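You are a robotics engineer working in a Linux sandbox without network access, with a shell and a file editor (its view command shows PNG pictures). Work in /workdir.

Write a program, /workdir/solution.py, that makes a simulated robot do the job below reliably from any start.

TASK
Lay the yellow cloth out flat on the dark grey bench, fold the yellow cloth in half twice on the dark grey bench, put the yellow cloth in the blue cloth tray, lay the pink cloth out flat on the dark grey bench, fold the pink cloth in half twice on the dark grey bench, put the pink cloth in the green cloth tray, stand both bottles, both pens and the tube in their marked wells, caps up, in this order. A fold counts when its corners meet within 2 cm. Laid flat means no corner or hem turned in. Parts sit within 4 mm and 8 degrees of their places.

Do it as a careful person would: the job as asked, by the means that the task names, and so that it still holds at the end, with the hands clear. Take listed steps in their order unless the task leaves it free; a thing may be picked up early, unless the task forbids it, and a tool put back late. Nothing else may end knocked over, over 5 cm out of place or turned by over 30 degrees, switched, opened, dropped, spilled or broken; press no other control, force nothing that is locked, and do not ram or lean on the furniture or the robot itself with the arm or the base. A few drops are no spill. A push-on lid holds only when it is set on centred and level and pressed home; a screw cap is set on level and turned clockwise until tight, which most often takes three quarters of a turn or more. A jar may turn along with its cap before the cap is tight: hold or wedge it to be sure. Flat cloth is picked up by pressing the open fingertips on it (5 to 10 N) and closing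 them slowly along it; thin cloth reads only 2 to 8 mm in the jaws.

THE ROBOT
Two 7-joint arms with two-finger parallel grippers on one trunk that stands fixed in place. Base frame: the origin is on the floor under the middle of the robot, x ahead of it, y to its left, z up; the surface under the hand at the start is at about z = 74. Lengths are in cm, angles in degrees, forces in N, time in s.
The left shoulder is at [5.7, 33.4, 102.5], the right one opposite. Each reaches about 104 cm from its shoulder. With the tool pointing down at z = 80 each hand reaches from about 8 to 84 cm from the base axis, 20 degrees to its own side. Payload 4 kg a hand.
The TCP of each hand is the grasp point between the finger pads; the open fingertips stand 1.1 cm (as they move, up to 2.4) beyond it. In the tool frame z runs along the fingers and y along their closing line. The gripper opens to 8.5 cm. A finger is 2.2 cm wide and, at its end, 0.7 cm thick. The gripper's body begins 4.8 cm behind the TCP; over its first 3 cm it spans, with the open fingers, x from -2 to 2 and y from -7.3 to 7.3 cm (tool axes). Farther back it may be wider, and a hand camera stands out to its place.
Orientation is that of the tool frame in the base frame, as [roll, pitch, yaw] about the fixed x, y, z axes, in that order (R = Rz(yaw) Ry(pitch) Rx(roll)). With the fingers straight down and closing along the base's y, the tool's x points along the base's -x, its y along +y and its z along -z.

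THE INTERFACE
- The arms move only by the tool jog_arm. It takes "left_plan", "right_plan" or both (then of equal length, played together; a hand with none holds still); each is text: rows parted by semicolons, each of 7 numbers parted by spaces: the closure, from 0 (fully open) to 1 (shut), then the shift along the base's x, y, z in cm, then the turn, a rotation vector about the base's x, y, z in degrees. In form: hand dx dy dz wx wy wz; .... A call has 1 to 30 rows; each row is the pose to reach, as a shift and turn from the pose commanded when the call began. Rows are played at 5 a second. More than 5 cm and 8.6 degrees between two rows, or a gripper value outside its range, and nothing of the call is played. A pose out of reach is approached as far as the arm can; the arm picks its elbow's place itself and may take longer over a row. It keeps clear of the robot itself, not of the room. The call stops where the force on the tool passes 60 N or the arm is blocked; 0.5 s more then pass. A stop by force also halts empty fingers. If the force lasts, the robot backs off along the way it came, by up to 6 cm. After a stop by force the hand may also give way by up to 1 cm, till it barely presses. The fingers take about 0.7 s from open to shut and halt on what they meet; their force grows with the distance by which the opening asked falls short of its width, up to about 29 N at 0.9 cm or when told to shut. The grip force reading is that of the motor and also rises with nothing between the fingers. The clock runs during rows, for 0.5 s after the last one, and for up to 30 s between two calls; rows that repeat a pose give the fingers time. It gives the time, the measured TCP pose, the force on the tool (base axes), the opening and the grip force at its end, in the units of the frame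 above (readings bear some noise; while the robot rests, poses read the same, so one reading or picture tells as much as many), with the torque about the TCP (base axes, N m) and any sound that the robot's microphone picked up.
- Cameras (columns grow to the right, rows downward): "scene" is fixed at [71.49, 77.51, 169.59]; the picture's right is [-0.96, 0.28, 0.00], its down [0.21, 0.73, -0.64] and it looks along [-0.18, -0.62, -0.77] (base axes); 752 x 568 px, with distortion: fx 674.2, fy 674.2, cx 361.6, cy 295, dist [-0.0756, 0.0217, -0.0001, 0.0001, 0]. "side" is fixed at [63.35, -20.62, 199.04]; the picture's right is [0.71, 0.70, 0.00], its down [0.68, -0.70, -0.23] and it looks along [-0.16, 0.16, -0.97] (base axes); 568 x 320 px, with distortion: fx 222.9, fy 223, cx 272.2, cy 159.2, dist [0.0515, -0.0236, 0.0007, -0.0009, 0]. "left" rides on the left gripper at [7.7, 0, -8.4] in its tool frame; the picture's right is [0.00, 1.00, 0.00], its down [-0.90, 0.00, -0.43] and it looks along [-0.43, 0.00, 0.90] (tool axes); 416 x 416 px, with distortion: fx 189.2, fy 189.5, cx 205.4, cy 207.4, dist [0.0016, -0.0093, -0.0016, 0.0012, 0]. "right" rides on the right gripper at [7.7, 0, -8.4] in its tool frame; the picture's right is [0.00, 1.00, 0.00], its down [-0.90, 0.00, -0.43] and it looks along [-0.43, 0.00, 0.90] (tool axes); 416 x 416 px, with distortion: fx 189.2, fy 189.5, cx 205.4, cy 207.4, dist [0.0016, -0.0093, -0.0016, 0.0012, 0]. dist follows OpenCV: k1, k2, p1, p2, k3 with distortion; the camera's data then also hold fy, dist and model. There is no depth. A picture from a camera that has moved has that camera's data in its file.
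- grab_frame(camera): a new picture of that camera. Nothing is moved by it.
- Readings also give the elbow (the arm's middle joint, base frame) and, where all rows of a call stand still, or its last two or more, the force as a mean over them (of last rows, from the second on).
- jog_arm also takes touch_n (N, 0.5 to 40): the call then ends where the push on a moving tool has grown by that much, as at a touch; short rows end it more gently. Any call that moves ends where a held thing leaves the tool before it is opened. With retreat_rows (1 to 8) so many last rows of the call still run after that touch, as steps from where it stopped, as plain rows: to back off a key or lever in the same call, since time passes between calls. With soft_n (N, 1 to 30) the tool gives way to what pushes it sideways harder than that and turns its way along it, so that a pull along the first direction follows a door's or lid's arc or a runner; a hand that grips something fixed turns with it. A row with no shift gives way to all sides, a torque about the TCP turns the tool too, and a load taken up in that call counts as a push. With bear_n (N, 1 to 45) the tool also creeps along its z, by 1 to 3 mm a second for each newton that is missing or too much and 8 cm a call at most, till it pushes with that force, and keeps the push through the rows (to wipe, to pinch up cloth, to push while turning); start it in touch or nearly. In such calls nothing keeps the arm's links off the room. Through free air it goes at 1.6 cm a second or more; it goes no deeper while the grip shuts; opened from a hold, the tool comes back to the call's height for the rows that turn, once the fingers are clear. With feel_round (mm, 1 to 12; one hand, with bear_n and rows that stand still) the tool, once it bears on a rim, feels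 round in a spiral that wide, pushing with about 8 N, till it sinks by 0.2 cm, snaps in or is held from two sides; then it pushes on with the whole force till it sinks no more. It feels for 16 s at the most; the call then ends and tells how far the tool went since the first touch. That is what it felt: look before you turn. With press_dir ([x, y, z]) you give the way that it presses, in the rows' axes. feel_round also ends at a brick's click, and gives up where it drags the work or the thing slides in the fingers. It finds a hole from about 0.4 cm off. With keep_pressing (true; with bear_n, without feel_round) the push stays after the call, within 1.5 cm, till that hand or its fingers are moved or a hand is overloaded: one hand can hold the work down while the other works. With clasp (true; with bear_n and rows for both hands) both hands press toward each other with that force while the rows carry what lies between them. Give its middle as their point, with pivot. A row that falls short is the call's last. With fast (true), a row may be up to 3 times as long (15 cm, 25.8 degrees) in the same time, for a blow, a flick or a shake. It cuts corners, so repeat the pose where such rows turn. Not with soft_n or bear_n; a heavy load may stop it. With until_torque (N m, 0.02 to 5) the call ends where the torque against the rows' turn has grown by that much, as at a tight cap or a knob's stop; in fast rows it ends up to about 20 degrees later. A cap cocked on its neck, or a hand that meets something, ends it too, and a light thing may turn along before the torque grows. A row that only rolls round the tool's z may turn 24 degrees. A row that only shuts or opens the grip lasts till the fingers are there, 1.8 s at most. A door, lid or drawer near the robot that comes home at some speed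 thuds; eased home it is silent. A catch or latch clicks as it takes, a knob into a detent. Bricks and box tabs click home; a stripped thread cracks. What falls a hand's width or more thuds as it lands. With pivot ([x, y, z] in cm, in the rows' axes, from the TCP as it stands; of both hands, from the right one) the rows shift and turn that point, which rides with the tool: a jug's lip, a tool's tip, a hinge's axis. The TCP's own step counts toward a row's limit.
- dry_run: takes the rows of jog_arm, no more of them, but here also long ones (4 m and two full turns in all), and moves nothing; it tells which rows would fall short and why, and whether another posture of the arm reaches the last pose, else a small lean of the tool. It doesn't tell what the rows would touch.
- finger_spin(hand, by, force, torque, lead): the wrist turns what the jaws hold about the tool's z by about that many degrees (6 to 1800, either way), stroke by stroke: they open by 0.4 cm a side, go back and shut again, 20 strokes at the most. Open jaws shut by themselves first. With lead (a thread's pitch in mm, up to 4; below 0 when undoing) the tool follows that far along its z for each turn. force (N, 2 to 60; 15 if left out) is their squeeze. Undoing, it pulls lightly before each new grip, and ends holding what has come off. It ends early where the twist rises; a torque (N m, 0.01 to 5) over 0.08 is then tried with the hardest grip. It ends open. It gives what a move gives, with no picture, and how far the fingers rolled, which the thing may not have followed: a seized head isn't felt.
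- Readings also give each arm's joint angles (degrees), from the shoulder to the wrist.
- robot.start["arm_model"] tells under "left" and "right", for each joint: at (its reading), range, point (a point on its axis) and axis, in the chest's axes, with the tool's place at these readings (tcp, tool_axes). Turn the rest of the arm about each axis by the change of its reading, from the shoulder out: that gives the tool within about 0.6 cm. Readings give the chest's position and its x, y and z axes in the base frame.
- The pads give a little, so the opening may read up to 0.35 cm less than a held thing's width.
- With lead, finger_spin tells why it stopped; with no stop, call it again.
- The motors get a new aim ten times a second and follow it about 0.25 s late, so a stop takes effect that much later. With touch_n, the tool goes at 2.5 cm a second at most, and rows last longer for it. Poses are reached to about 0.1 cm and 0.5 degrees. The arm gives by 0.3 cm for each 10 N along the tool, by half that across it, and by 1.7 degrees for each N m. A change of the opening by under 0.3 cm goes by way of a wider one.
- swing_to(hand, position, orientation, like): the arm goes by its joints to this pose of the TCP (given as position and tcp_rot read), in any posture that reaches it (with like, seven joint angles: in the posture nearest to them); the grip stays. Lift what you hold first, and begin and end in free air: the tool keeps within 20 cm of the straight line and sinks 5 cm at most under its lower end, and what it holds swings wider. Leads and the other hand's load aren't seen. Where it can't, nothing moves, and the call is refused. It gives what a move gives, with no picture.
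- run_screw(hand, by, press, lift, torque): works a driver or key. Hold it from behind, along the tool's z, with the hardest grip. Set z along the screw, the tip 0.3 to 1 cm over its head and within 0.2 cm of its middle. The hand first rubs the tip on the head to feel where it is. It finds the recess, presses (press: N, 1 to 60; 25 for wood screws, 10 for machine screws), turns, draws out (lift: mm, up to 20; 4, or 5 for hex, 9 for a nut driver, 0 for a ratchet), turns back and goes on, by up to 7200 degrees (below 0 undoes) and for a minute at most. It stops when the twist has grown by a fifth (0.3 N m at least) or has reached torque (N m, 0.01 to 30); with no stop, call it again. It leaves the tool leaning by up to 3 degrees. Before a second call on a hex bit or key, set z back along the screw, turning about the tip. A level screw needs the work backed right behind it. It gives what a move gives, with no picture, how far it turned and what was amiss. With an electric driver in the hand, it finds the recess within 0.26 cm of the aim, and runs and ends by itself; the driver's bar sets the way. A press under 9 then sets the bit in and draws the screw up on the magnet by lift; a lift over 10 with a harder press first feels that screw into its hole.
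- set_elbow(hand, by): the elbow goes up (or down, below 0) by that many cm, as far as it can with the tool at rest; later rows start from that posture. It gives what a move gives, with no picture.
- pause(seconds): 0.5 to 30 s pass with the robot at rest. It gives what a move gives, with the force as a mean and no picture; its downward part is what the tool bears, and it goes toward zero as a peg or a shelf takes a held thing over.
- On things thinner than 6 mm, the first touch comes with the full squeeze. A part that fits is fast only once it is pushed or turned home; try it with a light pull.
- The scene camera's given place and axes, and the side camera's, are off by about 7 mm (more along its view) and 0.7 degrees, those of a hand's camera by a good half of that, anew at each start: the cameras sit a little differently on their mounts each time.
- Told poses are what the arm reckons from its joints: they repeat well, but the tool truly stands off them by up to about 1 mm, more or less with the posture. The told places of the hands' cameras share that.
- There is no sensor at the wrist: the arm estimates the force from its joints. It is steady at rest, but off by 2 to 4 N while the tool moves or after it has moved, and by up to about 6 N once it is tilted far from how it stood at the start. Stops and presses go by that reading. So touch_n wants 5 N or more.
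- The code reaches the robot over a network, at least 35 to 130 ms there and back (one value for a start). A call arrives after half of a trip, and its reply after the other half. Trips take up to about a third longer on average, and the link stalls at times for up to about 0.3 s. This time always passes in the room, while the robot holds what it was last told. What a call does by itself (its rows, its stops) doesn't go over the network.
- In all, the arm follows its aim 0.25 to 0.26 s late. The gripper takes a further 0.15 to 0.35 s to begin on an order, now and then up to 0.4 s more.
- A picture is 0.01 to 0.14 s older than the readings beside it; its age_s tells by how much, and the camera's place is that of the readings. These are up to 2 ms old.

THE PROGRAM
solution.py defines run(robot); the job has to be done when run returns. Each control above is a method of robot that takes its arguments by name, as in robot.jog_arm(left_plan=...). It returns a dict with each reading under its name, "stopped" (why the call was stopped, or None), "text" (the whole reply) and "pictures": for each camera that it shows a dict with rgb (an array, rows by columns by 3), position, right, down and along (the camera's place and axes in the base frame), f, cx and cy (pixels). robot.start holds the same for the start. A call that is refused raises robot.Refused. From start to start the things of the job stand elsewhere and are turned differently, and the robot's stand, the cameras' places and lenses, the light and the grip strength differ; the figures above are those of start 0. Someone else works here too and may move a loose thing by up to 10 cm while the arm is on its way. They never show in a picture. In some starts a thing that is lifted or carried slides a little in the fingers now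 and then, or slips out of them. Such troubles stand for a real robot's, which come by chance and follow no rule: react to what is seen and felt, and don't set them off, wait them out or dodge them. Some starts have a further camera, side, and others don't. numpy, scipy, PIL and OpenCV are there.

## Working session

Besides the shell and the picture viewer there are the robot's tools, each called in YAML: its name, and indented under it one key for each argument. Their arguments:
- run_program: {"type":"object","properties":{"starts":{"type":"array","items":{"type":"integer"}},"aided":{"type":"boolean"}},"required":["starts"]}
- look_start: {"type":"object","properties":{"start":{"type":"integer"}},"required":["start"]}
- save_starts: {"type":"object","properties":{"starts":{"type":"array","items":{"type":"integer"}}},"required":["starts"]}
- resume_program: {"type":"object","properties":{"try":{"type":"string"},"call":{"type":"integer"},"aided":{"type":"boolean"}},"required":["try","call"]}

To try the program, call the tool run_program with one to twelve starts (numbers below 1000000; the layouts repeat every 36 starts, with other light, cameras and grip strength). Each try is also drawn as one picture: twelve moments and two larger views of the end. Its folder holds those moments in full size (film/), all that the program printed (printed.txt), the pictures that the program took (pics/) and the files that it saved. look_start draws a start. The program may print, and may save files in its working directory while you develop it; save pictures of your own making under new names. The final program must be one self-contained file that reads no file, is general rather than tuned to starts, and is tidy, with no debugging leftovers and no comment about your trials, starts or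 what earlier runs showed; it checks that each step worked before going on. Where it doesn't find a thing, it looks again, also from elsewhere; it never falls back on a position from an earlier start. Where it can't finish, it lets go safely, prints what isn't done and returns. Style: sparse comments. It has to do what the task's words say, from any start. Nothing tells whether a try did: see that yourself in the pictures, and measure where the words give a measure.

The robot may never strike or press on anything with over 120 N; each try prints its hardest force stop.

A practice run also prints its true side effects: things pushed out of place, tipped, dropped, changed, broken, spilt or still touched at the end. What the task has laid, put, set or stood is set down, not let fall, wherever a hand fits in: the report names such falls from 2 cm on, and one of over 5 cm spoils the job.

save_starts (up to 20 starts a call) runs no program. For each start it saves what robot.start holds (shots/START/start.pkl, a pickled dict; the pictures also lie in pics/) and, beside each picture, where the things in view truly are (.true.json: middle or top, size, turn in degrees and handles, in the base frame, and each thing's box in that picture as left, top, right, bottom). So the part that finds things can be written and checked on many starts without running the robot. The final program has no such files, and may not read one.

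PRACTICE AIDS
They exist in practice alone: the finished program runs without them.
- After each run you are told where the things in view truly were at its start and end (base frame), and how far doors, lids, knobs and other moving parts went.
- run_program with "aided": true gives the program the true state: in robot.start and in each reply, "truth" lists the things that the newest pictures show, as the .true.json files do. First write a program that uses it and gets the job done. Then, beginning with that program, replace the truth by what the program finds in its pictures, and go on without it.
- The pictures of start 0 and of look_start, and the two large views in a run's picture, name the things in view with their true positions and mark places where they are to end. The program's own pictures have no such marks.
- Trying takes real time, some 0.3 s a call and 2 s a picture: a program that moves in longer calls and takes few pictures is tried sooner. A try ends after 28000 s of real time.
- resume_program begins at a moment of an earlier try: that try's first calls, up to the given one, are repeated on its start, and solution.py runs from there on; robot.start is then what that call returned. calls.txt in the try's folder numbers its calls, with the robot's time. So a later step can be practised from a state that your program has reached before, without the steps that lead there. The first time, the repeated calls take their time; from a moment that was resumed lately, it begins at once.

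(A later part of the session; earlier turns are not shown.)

```bash
cd /workdir && cat src/40_cloth.py
```

```text
# ---------------------------------------------------------------- cloth handling

# Openings of the jaws: for an exact ridge in flat cloth, for any grip, and for a high ridge.
NARROW, PINCH, WIDE = 4.5, 6.0, 8.0
YAWS = (-12, 258)
HIGH = BENCH + 13
SMOOTH = 0.13
FROM_HEM, FROM_SIDE = 3.9, 1.8
EAR, LEAST_EAR = 1.39, 0.85
BOTH_LAYERS = 0.28
PRESS = {"bear_n": 8, "press_dir": [0, 0, -1]}
# The fingertips' way (along, above the bench) as they lay down two hanging halves, whose hems must brush the bench first.
FIRST_LANDING = [(-25, 15), (-25, 12.4), (-13, 8.9), (-8, 5.6), (-3.5, 1.4), (-2, 0.8), (0, 0.8)]
SECOND_LANDING = [(-23, 13.3), (-23, 11), (-11, 7.3), (-6.5, 4.3), (-3, 1.2), (-1.7, 0.8), (0, 0.8)]
Spot = namedtuple("Spot", "xy closings flat span", defaults=[PINCH])
Ear = namedtuple("Ear", "corner out size")


def tip_length(width):
    return float(np.interp(width, [0, 3.2, 5, 6, JAW], [2.57, 2.5, 2.25, 2.05, 1.2]))


def touching(xy, yaw, lean, width, level=BENCH):
    """The pose whose fingertips just touch the level at xy."""
    angle = math.radians(norm(lean))
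    tip = tip_length(width)
    z = level + tip * math.cos(angle) + 1.1 * math.sin(angle)
    return pose(at(xy - tip * math.sin(angle) * unit(lean), z), yaw, lean, closure(width))


def by_tip(q, xy, height):
    """The pose, shifted so that the middle between its fingertips is at this height over xy."""
    return q.but(p=at(xy, BENCH + height) - tip_length(JAW * (1 - q.grip)) * q.axes[:, 2])


def slanted(xy, height, way, lean, width):
    """The right hand pointing against the way, with the edge of its lower fingertip at this height over xy."""
    q = pose(np.zeros(3), wrap(bearing(way) - 90, -180, 180), -lean * way, closure(width))
    side, angle = width / 2 + 0.7, math.radians(lean)
    return by_tip(q, xy - side * math.cos(angle) * way, height + side * math.sin(angle))


def yaw_range(hand):
    return sorted(SIDE[hand] * y for y in YAWS)


def yaws_for(hand, closing):
    low, high = yaw_range(hand)
    return np.arange(low + (bearing(closing) - 90 - low) % 180, high, 180)


def turned(poses, angle, middle=None):
    """The hands turned as one about their middle, and moved to another."""
    own = np.mean([q.p for q in poses.values()], axis=0)
    spin = Rotation.from_euler("z", angle, degrees=True).as_matrix()
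    return {h: q.but(p=(own if middle is None else middle) + spin @ ((q.p - own) * [1, 1, 0]), lean=spin[:2, :2] @ q.lean,
                     yaw=float(np.clip(q.yaw + angle, *yaw_range(h)))) for h, q in poses.items()}


def line_of(poses):
    return (poses["left"].p - poses["right"].p)[:2]


class Cloths:
    """Flattening and folding in the free part of the bench beside the trays."""

    def __init__(self, rig):
        self.rig = rig
        self.centre, self.near_edge, self.rims = None, None, None
        self.obstacles = np.zeros((0, 4))
        self.random = np.random.default_rng(0)
        self.led, self.best, self.stale = np.zeros(2), 0, 0
        self.doubted, self.folds, self.misses = np.zeros(2), 0, 0

    def observe(self, colour, around=None, level=BENCH + 0.2):
        around = self.centre if around is None else around
        self.colour = colour  #D
        patch = None
        for attempt, shift in enumerate([(0, 0), (0, 0), (20, 0), (0, 20), (0, -24), (22, -24)]):
            middle = patch.middle if patch else around + shift
            yaws = {h: 180 * SIDE[h] if attempt else self.rig.pose(h).yaw for h in HANDS}
            self.rig.travel({h: overlooking(h, middle + [0, 12.5 * SIDE[h]], 33, yaws[h]) for h in HANDS})
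            views = [self.rig.look(h) for h in HANDS]
            snagged = [view.hand for view in views if self.hangs_on(view, colour)]
            if snagged:
                self.unsnag(snagged[0])
            patch = None if snagged else find_patch(views, colour, level)
            if patch: self.report(patch, colour)  #D
            if patch and (patch.whole or attempt >= 2):
                self.rig.part_elbows()
                return patch
        raise Trouble(f"the {colour} cloth was not found")

    def hangs_on(self, view, colour):
        """Whether the cloth shows at an open fingertip, and still does when the hand has turned away."""
        fingers = view.at_fingertips(colour)
        if not fingers.any():
            return False
        q = self.rig.pose(view.hand)
        self.rig.travel({view.hand: q.but(yaw=q.yaw + math.copysign(90, 146 * SIDE[view.hand] - q.yaw))})
        log("HANGS?", view.hand)  #D
        return (fingers & self.rig.look(view.hand).at_fingertips(colour)).any()

    def report(self, patch, colour):  #D
        t = self.rig.thing(colour + " cloth")  #D
        c = np.array(t["own_corners"]) if t else np.zeros((4, 3))  #D
        log("SEEN", colour, "area %.0f" % patch.area, "notch", patch.partings[1], np.round(patch.sides, 1), "dent", patch.dent, "une", patch.unevenness, "whole" if patch.whole else "CUT", "FLAT" if patch.spans(CLOTH, CLOTH, 1.0, 0.7, 3.3) else "", "TRUE", t and t["lies_open"], t and t["top_z"], np.round(np.linalg.norm(c - np.roll(c, -1, 0), axis=1), 1), "at", c.tolist())  #D
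        pickle.dump((self.rig.calls, colour, patch.rim, c), open("seen.pkl", "ab"))  #D

    def crowded(self, patch):
        """Whether something other than this cloth shows in the free space."""
        places = MAP_CORNER + CELL * np.moveaxis(np.indices(MAP_SHAPE), 0, -1)
        free = (np.abs(places - self.centre - [0, 1.5]) < [18, 17]).all(-1) & (cv2.dilate(patch.mask, np.ones((21, 21))) == 0)
        for colour in COLOURS.keys() - {patch.colour}:
            shade = blend(patch.views, [v.shade(colour) for v in patch.views], BENCH + 1)[0]
            if (free & (shade > 0.3)).sum() * CELL ** 2 > 4:
                log("CROWDED", colour, places[free & (shade > 0.3)].mean(0), (free & (shade > 0.3)).sum() * CELL ** 2)  #D
                return True
        return False

    def find_ear(self, patch):
        """Looks at each corner from outside, where a tip that stands up shows too; gives the one that lacks most."""
        ears = []
        sides = np.argsort(patch.quad[:, 1]).reshape(2, 2)
        for pair in zip(*(sorted(side, key=lambda k: patch.quad[k, 0]) for side in sides[::-1])):
            goals = {}
            for h, k in zip(HANDS, pair):
                q = pose(np.zeros(3), 90 * SIDE[h], (0, -25 * SIDE[h]))
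                eye = at(patch.quad[k] + 10 * unit(patch.quad[k] - patch.middle), BENCH + 23)
                goals[h] = reaching(h, q.but(p=eye - q.axes @ CAMERA))
            self.rig.travel(goals)
            for h, k in zip(HANDS, pair):
                hems = [unit(patch.quad[j % 4] - patch.quad[k]) for j in (k - 1, k + 1)]
                seen = find_patch([self.rig.look(h)], patch.colour, BENCH + 0.1)
                notches = [*filter(None, (p.notch(patch.quad[k], hems) for p in (seen, patch) if p)), (patch.quad[k], 0)]
                corner, size = notches[0][0], max(size for _, size in notches)
                ears.append(Ear(corner, -unit(hems[0] + hems[1]), size))
                t = self.rig.thing(patch.colour + " cloth"); c = np.array(t["own_corners"]) if t else np.zeros((4, 3)); j = np.linalg.norm(c[:, :2] - corner, axis=1).argmin()  #D
                log("CORNER", j, corner, "size", size, "true in", float((corner - c[j, :2]) @ ears[-1].out), "side", float((corner - c[j, :2]) @ across(ears[-1].out)), "z", c[j, 2] - 74.1)  #D
        worst = max(ears, key=lambda ear: ear.size)
        return worst if worst.size > LEAST_EAR else None

    # ---- choosing grips

    def grip_options(self, hand, spot):
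        """Ways to put the open fingertips on a spot, with what each costs."""
        options = []
        leans = range(-32, 33, 8) if spot.flat else range(-48, 49, 8)
        for rank, closing in enumerate(spot.closings):
            for yaw, lean in itertools.product(yaws_for(hand, closing), leans):
                q = touching(spot.xy, yaw, lean * across(closing), spot.span)
                if in_reach(hand, q) and in_reach(hand, q.shifted([0, 0, 5])) and gap(q.spheres(), self.obstacles) > 0.7:
                    off = abs(yaw - 146 * SIDE[hand])
                    options.append((0.4 * rank + abs(lean) / 14 + (lean / 30) ** 2 + off / 110 + max(0, off - 100) / 20, q))
        return sorted(options, key=lambda option: option[0])[:24]

    def pair_plan(self, spots, goal):
        """The cheapest poses for both hands that stay clear of each other, also while their line turns to the goal."""
        turn = wrap(goal - bearing(spots["left"].xy - spots["right"].xy))
        if abs(turn) > 95:
            return math.inf, None

        def moments(plan):
            yield from (turned(plan, part * turn) for part in (0, 0.5, 1))
            yield from ({**plan, h: plan[h].shifted([0, 0, up])} for h in HANDS if not spots[h].flat for up in (5, 11))

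        options = [[(cost + abs(q.yaw + turn - np.clip(q.yaw + turn, *yaw_range(h))) / 20, q)
                    for cost, q in self.grip_options(h, spots[h])] for h in HANDS]
        pairs = [(a + b, {"left": p, "right": q}) for (a, p), (b, q) in itertools.product(*options)]
        least, best = math.inf, None
        for cost, plan in sorted(pairs, key=lambda pair: pair[0]):
            if cost < least and min(clearances(plan)) > 0.7:
                hands, arms = np.min([clearances(moment) for moment in moments(plan)], axis=0)
                cost += max(0, 2 - hands) + 0.5 * max(0, 6 - arms)
                if min(hands, arms) > 0.7 and cost < least:
                    least, best = cost, plan
        return least + abs(turn) / 90, best

    def best_pair(self, candidates):
        """Poses and spots for the cheapest of (cost, spot, spot) that the hands can do."""
        least, best = math.inf, (None, None)
        for cost, a, b in sorted(candidates, key=lambda c: c[0])[:16]:
            for spots in ({"left": a, "right": b}, {"left": b, "right": a}):
                if cost + 0.5 < least:
                    effort, plan = self.pair_plan(spots, 90)
                    if cost + effort / 2 < least:
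                        least, best = cost + effort / 2, (plan, spots)
        return best

    @staticmethod
    def fold_spot(patch, xy):
        over = bearing(patch.over_creases(xy))
        return Spot(xy, [heading(over + a) for a in (0, 30, -30, 60, -60, 90)], False)

    @staticmethod
    def hem_spot(patch, xy, inward):
        """A spot for a flat pinch across a hem, if the cloth is smooth there and both fingers are on it."""
        xy = xy + FROM_HEM * inward
        if patch.roughness(xy) < SMOOTH and patch.sample(patch.depth, [xy + 3.3 * inward, xy - 2.8 * inward]).min() > 0.3:
            return Spot(xy, [inward], True, NARROW)
        return None

    def corner_spot(self, patch, corner, side):
        along = corner.edges[side]
        inward = across(along) * np.sign(across(along) @ corner.edges[1 - side])
        return self.hem_spot(patch, corner.xy + FROM_SIDE * along, inward)

    def hem_grips(self, patch):
        """Pairs of spots at both ends of a whole hem."""
        for a, b in itertools.permutations(patch.corners, 2):
            along = unit(b.xy - a.xy)
            length = norm(b.xy - a.xy)
            if CLOTH - 2.3 < length < CLOTH + 1.5 and a.edges[0] @ along > 0.88 and b.edges[1] @ along < -0.88:
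                spots = self.corner_spot(patch, a, 0), self.corner_spot(patch, b, 1)
                if all(spots):
                    yield abs(length - CLOTH) - 3 + 15 * sum(patch.roughness(s.xy) for s in spots), *spots

    def corner_grips(self, patch):
        """Pairs of a spot at a free corner and one far along its hem."""
        for corner, side in itertools.product(patch.corners, (0, 1)):
            turn = np.sign(across(corner.edges[side]) @ corner.edges[1 - side])
            first = self.corner_spot(patch, corner, side)
            points = patch.walk(corner.index, 1 - 2 * side)
            apart = np.linalg.norm(points - corner.xy, axis=1)
            for distance in np.arange(min(25.5, apart.max() - 0.5), 13, -1.5) if first else ():
                xy = points[np.argmax(apart > distance)]
                inward = turn * across(unit(xy - corner.xy))
                cost = 0.25 * (26 - distance) + 15 * patch.roughness(first.xy) + self.random.uniform(0, 0.5)
                second = distance < corner.runs[side] - 1 and self.hem_spot(patch, xy, inward)
                if second:
                    yield cost + 15 * patch.roughness(second.xy), first, second
                elif patch.sample(patch.depth, xy + 3 * inward) > 1.2:
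                    yield cost + 1.9 + 0.4 * max(0, distance - corner.runs[side]), first, self.fold_spot(patch, xy + 3 * inward)

    def heap_grips(self, patch):
        """Pairs of spots on the folds, far apart and to one side of the cloth."""
        ring = MAP_CORNER + CELL * outline(patch.depth > min(2.8, 0.7 * patch.depth.max()))
        spots = [self.fold_spot(patch, xy) for xy in ring[::10]]
        for a, b in itertools.combinations(spots, 2):
            apart = norm(a.xy - b.xy)
            aside = abs((patch.middle - a.xy) @ across(unit(b.xy - a.xy)))
            if apart > 11.5:
                yield 0.25 * max(0, 20 - apart) - 0.25 * aside + self.random.uniform(0, 1), a, b

    def choose(self, patch):
        """Hems come first; the edge that was held last may be turned under; another line and chance help out of a rut."""
        def weighed(candidates):
            for cost, a, b in candidates:
                ahead = unit((a.xy + b.xy) / 2 - patch.middle) @ self.led
                again = abs(unit(a.xy - b.xy)[1]) * min(self.stale, 2)
                yield cost + max(ahead, 0) + again + self.random.uniform(0, 0.8 * self.stale), a, b

        plan, spots = self.best_pair(weighed([*self.hem_grips(patch), *self.corner_grips(patch)]))
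        return (plan, spots) if plan else self.best_pair(weighed(self.heap_grips(patch)))

    def rim_beside(self, x):
        """How far the trays come toward the free space near x."""
        distance = np.abs(self.rims[:, 0] - x)
        return self.rims[distance < distance.min() + 9, 1].max()

    def runway(self, poses, first, goal_x):
        """The clear stretch on which the hands can lean most as they lay a fold down: their ways, its direction, the lean."""
        tips = {h: (q.p + tip_length(0) * q.axes[:, 2])[:2] for h, q in poses.items()}
        offsets = {h: (tips[h] - tips[OTHER[h]]) / 2 for h in HANDS}
        landing = FIRST_LANDING if first else SECOND_LANDING
        if first:
            choices = [(np.array([x + 8 * sign, self.centre[1] + 1]), np.array([sign, 0.0])) for x in range(36, 60, 2) for sign in (1, -1)]
        else:
            choices = [(np.array([x, self.rim_beside(x) + 14.7]), np.array([0.0, -1.0])) for x in range(34, 64, 2)]
        best = math.inf, None
        for (end, way), lean in itertools.product(choices, (28, 21, 14, 7, 0)):
< truncated lines 275-423 >
...: [rig.pose(h).shifted(at(d * way, z)).but(grip=grip) for d, z, grip in steps] for h in HANDS}, step=1)
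        self.slide(HANDS, 7 * way)

    def slide(self, hands, shift):
        """Presses the shut fingertips on the cloth, moves it along the bench and leaves it."""
        rig = self.rig
        self.press(hands)
        rig.move({h: rig.pose(h).shifted(at(shift, 0)) for h in hands}, step=1, **PRESS)
        rig.withdraw({h: reaching(h, rig.pose(h).but(p=at(rig.pose(h).p, BENCH + 9), grip=0.85)) for h in hands}, step=4)

    def release(self, hands, way, lean, slip=0.0):
        """Opens the upper fingers off a fold that has been laid down, and draws the lower ones out from under it.

        A deep grip first slips toward the fold's edge, so that this stays raised for the next grip."""
        rig = self.rig
        angle = math.radians(max(lean, 28))
        off, back = at(-way * math.cos(angle), math.sin(angle)), at(way * math.sin(angle), math.cos(angle))
        start = {h: rig.pose(h) for h in hands}
        stages = [(0, (1, 2, 2)), (slip / 2, (2,)), (slip, (2, 2, 1.3, 0.7, 0.7))] if slip else []
        for ahead, widths in [*stages, (slip, (1, 2, 3, 3))]:
            rig.withdraw({h: [q.shifted(at(ahead * way, 0) + w * (0.35 * off + 0.1 * UP)).but(grip=closure(w)) for w in widths]
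                          for h, q in start.items()})
        clear = {h: rig.pose(h).shifted(4 * back) for h in hands}
        rig.withdraw({h: [reaching(h, q), reaching(h, q.but(p=q.p + 5 * UP, lean=q.lean + lean * way))] for h, q in clear.items()}, step=2)

    def trail(self, hand, patch, places, start, end):
        """Lifts the cloth by one hand, at the first of the places that suits, and lays it down from start to end."""
        spots = [self.fold_spot(patch, xy) for xy in places]
        choices = [(cost + 0.4 * rank, q, spot) for rank, spot in enumerate(spots) for cost, q in self.grip_options(hand, spot)[:1]]
        if not choices:
            raise Trouble(f"the {patch.colour} cloth is out of reach")
        _, q, spot = min(choices, key=lambda choice: choice[0])
        self.rig.travel({OTHER[hand]: resting(OTHER[hand])})
        self.hover({hand: q})
        self.led, self.best, self.folds = np.zeros(2), 0, 0
        if self.take(patch, {hand: q}, {hand: spot}):
            q = self.rig.pose(hand)
            way = [q.but(p=at(q.p, BENCH + 14))]
            way += [q.but(p=at(xy, BENCH + z), lean=(0, 0)) for xy, z in ((q.p, 34), (start, 34), (end, 6.5))]
            self.carry({hand: way}, step=3.5)
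        self.let_go([hand])

    def inner_places(self, patch):
        inner = MAP_CORNER + CELL * np.argwhere(patch.depth > 0.75 * patch.depth.max())
        return [inner.mean(0), *self.random.choice(inner, 5)]

    def hang(self, bulk, start, goal):
        """Peels the cloth off the bench and takes both hands to start, their line turned to the goal."""
        poses = {h: self.rig.pose(h) for h in HANDS}
        turn = wrap(goal - bearing(line_of(poses)))
        middle = (poses["left"].p + poses["right"].p)[:2] / 2
        peeled = at(middle + 0.8 * bulk, BENCH + 14)
        stages = [turned(poses, 0, peeled)]
        for part in np.linspace(0, 1, 2 + int(abs(turn) / 25))[1:]:
            stages.append(turned(poses, part * turn, at(peeled + part * (start - peeled), peeled[2] + part ** 0.5 * (start[2] - peeled[2]))))
        return stages[-1] if self.carry({h: [stage[h] for stage in stages] for h in HANDS}, step=3.5) else None

    def lay(self, patch, spots, flip):
        """Hangs the cloth between both hands, draws it taut and lays it down along x; flipped, its other face comes up."""
        rig = self.rig
        line = line_of({h: rig.pose(h) for h in HANDS})
        bulk = float((patch.middle - rig.pose("left").p[:2]) @ across(unit(line)))
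        way = np.array([1.0 if (bulk > 0) != flip else -1.0, 0.0])
        by_hem = all(spot.flat for spot in spots.values())
        whole_hem = by_hem and norm(line) > CLOTH - 6
        centre = self.centre - [4 * (by_hem and way[0] < 0), 0]
        # The lower edge meets the bench at a low angle, so that it trails and is not turned under.
        path = [(-25, 29.5), (-25, 26), (-25, 26), (-17, 23.3), (-1, 6), (2, 6)] if by_hem else [(-21, 32), (5, 6.5), (11, 6.5)]
        path += [(7, 5)] * (flip and by_hem)
        poses = self.hang(bulk * across(unit(line)), at(centre + path[0][0] * way, BENCH + path[0][1]), 90)
        self.led = way * (6 if flip or not by_hem else 1 if whole_hem else 3)
        if not poses:
            return
        room = max((CLOTH - 2 if whole_hem else 34) - norm(line), 1)
        rig.move({h: rig.pose(h).shifted([0, SIDE[h] * room / 2, 0]) for h in HANDS}, step=0.5, touch_n=5)
        half = min(norm(line_of({h: rig.pose(h) for h in HANDS})) / 2 - 0.25, 15.5)
        log("LAY whole", whole_hem, "way", way[0], "span", norm(line), "taut", 2 * half + 0.5, "flip", flip)  #D
        ways = {h: [poses[h].but(p=at(centre + d * way + [0, SIDE[h] * half], BENCH + z)) for d, z in path] for h in HANDS}
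        with_care = by_hem and not flip and all(abs(heading(poses[h].yaw)[1]) > 0.9 for h in HANDS)
        for h in HANDS if with_care else ():
            ways[h][-1] = ways[h][-1].but(lean=(0, 0 if half > 10.5 else poses[h].lean[1]))
            ways[h].append(ways[h][-1].shifted(at(-2.5 * way, -3.0)))
        if self.carry(ways, step=4.3 if by_hem else 3.5) and with_care:
            self.spread(way, PINCH)
            self.draw(way)

    def spy(self, what):  #D
        self.rig.call("grab_frame", camera="scene")  #D
        t = self.rig.thing(self.colour + " cloth")  #D
        log("SPY", what, t and t["top_z"], t and t["own_corners"])  #D

    def unmoved(self, patch, views):
        """Whether the views show the cloth where it was; a doubt that a second overview has cleared is not raised again."""
        shade, seen = blend(views, [v.shade(patch.colour) for v in views], patch.level)
        near = seen & (cv2.dilate(patch.mask, np.ones((41, 41))) > 0)
        wrong = cv2.erode((near & ((shade > 0) != (patch.mask > 0))).astype(np.uint8), np.ones((7, 7)))
        log("UNMOVED", wrong.sum() * CELL ** 2)  #D
        if wrong.sum() * CELL ** 2 < 6 or norm(patch.middle - self.doubted) < 0.4:
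            return True
        self.doubted = patch.middle
        return False

    def to_middle(self, patch, view, spot):
        """The shift along its closing line that takes the spot halfway between the hems; a pleat is at the end that led."""
        closing, steps = spot.closings[0], np.arange(-15.5, 15.5, 0.05)
        strip = [[at(spot.xy + d * closing + aside * across(closing), patch.level - 0.1) for aside in (-0.4, 0, 0.4)] for d in steps]
        shade, seen = view.read(view.shade(patch.colour), np.array(strip))
        inside = steps[shade.mean(1) > 0]
        if not seen.all() or len(inside) < 2 or abs(np.ptp(inside) - CLOTH) > 1.5:
            return np.zeros(2)
        pleat = max(0, CLOTH - np.ptp(inside)) * unit(self.led) @ closing
        log("MIDDLE", view.hand, inside[0], inside[-1], "pleat", float(pleat))  #D
        return (inside[0] + inside[-1] + pleat) / 2 * closing

    # ---- steps

    def smooth(self, patch, flip=False):
        """Lays the cloth down anew by the best two spots; when that has long brought no gain, it is shaken up."""
        self.best, self.stale = max(self.best, patch.area), 0 if patch.area > self.best + 25 else self.stale + 1
        self.folds, stuck = 0, self.stale > 4
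        if patch.area < 560:
            self.led = 6 * unit(self.led)
        plan, spots = self.choose(patch) if patch.area > 600 or not stuck else (None, None)
        log("ROUND", "stale", self.stale, plan and [(np.round(spots[h].xy, 1).tolist(), spots[h].flat) for h in HANDS])  #D
        if not plan:
            return self.fetch(patch)
        self.hover(plan)
        if self.take(patch, plan, spots):
            self.lay(patch, spots, flip or stuck)
        if flip or stuck:
            self.best = 0
        if any(self.rig.grip[h] > 0.9 for h in HANDS):
            self.let_go(HANDS)

    def fetch(self, patch):
        """Draws the cloth through the middle of the free space by one end, which also undoes its folds."""
        hand = "left" if patch.middle[1] > max(0, self.centre[1] - 8) else "right"
        ring = MAP_CORNER + CELL * outline(patch.depth > min(2.5, 0.7 * patch.depth.max()))
        ends = [ring[np.argmax(ring @ heading(angle))] for angle in self.random.permutation([45, 135, 225, 315])]
        self.trail(hand, patch, ends + self.inner_places(patch), self.centre + [16, -6 * SIDE[hand]], self.centre + [-8, 6 * SIDE[hand]])

    def turn_out(self, ear):
        """Clamps a tip that curls up, bends it the other way and lays it down; False if no tip stood up to be clamped."""
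        rig, out = self.rig, ear.out
        hinge = ear.corner - max(EAR, ear.size - 0.3) * out
        first = "left" if ear.corner[1] > self.centre[1] else "right"

        def tip(yaw, s, height, lean=0, width=0.0):
            return by_tip(pose(np.zeros(3), yaw, -lean * out, closure(width)), hinge + (s + width / 2) * out, height)

        choices = [(hand, yaw, bent, back) for back in (50, 35, 20) for bent in ((-11, 8, 55), (-13, 6.5, 35))
                   for hand in (first, OTHER[first]) for yaw in sorted(yaws_for(hand, out), key=lambda yaw: abs(abs(yaw) - 146))]
        for hand, yaw, bent, back in choices:
            way = [tip(yaw, *step) for step in [(-1.5, 3.5), (-8, 8, 25), bent, bent, (-6, 7, 0.8 * back), (-1, 3.5, 0.9 * back), (0.6, 1.2, back)]]
            if all(in_reach(hand, q) and gap(q.spheres(), self.obstacles) > 0.3 for q in way) and rig.can_follow(hand, way):
                break
        else:
            return False
        log("EAR", ear.corner, ear.size, hand, yaw, bent, back)  #D
        rig.travel({OTHER[hand]: resting(OTHER[hand]).shifted([0, 8 * SIDE[OTHER[hand]], 0])})
        self.hover({hand: tip(yaw, -3, 6, width=3.5)})
        rig.move({hand: [tip(yaw, -3, height, width=3.5) for height in (3, 0.35, 0.35)]}, step=3)
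        rig.move({hand: tip(yaw, 0.1, 0.35, width=3.5)}, step=0.7, hold=1)
        rig.play({hand: [tip(yaw, 0.1, 0.35, width=width) for width in (2.8, 2.1, 1.4, 0.8, 0.4)]})
        self.shut([hand], 1)
        caught = self.holds(hand)
        log("CAUGHT", caught, rig.width(hand))  #D
        if caught:
            rig.move({hand: way}, step=2)
        here = rig.pose(hand).but(grip=closure(1.5))
        rig.play({hand: [here.shifted([0, 0, 0.6])] * 3})
        rig.withdraw({hand: [here.shifted(at(1.5 * out, 2.1)), here.shifted(at(1.5 * out, 8))]}, step=2)
        return caught

    def fold(self, patch, first, goal_x):
        """Lifts the cloth along a middle line and lays the two hanging halves down together."""
        rig = self.rig
        lines = [(patch.middles[k], patch.middles[k + 2]) for k in (0, 1)]
        a, b = min(lines, key=lambda line: abs(unit(line[1] - line[0])[0]) if first else norm(line[1] - line[0]))
        along = unit(b - a)
        inset, goal = (FROM_SIDE, 90) if first else (norm(b - a) / 2 - 5.2, 180)
        ends = [Spot(xy, [across(along)], True, NARROW) for xy in (a + inset * along, b - inset * along)]
        choices = [(*self.pair_plan(spots, goal), spots) for spots in (dict(zip(HANDS, ends)), dict(zip(HANDS, ends[::-1])))]
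        _, plan, spots = min(choices, key=lambda choice: choice[0])
        log("FOLD", first, "variant", 1, plan and [(np.round(q.p, 1).tolist(), round(q.yaw), np.round(q.lean).tolist()) for q in plan.values()])  #D
        if not plan:
            return self.fetch(patch)
        self.hover(plan)
        views = {h: rig.look(h) for h in HANDS}
        if not self.unmoved(patch, list(views.values())):
            return
        shifts = {h: self.to_middle(patch, views[h], spots[h]) for h in HANDS}
        shifts = shifts if first else dict.fromkeys(HANDS, sum(shifts.values()) / 2)
        plan = {h: q.shifted(at(shifts[h], 0)) for h, q in plan.items()}
        self.led = np.zeros(2)
        if not (self.take(patch, plan, spots) if first else self.gather(plan)):
            log("UNDO", rig.width("left"), rig.width("right"))  #D
            self.spread(np.zeros(2), NARROW if first else WIDE)
            return self.rise(HANDS)
        self.folds, self.misses = 1 if first else 2, 0
        poses = self.hang(np.zeros(2), at((a + b) / 2, BENCH + 17), goal)
        if poses:
            ways, way, lean = self.runway(poses, first, goal_x)
            steady = self.carry({h: ways[h][:1] for h in HANDS}, step=2.5, hold=3)
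            self.spy("hanging")  #D
            if steady and self.carry(ways, step=2):
                self.spy("landed")  #D
                return self.release(HANDS, way, lean, 0 if first else 1.9)
        self.let_go(HANDS)

    def put_in(self, patch, tray):
        """Clamps the last fold with one finger under it and draws the cloth over the rim; False if it must be laid out anew."""
        rig, hand = self.rig, "right"
        k = int(np.argmin(patch.middles[:, 1]))
        nose, out = patch.middles[k], unit(patch.middles[k] - patch.middles[k - 2])
        way = min((unit(edge) for edge in tray - np.roll(tray, 1, 0)), key=lambda edge: edge[1])
        lacking = max(self.rim_beside(nose[0]) + 11.3, tray[:, 1].max() + 3) - nose[1]
        log("NOSE", nose, out, "lacking", float(lacking))  #D
        if lacking > 11 or self.misses > 1:
            return False
        rig.travel({"left": resting("left")})
        if lacking > 0:
            q = reaching(hand, by_tip(pose(np.zeros(3), -180, grip=1.0), patch.middles[k - 2] + 3 * out, 1.6))
            self.hover({hand: q})
            rig.move({hand: q})
            self.slide([hand], np.array([0, lacking + 1.5]))
            return True

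        def at_nose(s, height, width):
            return reaching(hand, slanted(nose + s * out, height, out, 54, width))

        self.hover({hand: at_nose(1.2, 0.15, 3.2)})
        if not self.unmoved(patch, [rig.look(hand)]):
            return True
        rig.move({hand: at_nose(1.2, 0.15, 3.2)}, step=2.5, hold=1)
        rig.move({hand: [at_nose(0.7, 0.05, 3.2), at_nose(-0.7, 0.1, 3.2)]}, step=0.5, hold=1)
        rig.play({hand: [at_nose(*step) for step in ((-0.7, 0.2, 2.4), (-0.8, 0.3, 1.7), (-1.0, 0.3, 1.2), (-1.2, 0.3, 0.8), (-1.3, 0.3, 0.6))]})
        if rig.width(hand) > 0.95:
            self.release([hand], out, 54)
            return False
        self.shut([hand], 1)
        path = [(-13, 4.2, 54), (-7, 4.2, 54), (0, 3.0, 45), (4.5, 1.3, 40), (6.2, 1.3, 40)]
        ways = [at_nose(1, 3.0, 0.6)] + [slanted(tray.mean(0) + d * way, height, way, lean, 0.6) for d, height, lean in path]
        if self.holds(hand) and self.carry({hand: [q.but(grip=1.0) for q in ways]}, step=1.5):
            self.release([hand], way, 40)
        else:
            self.misses += 1
            self.let_go([hand])
        return True
```

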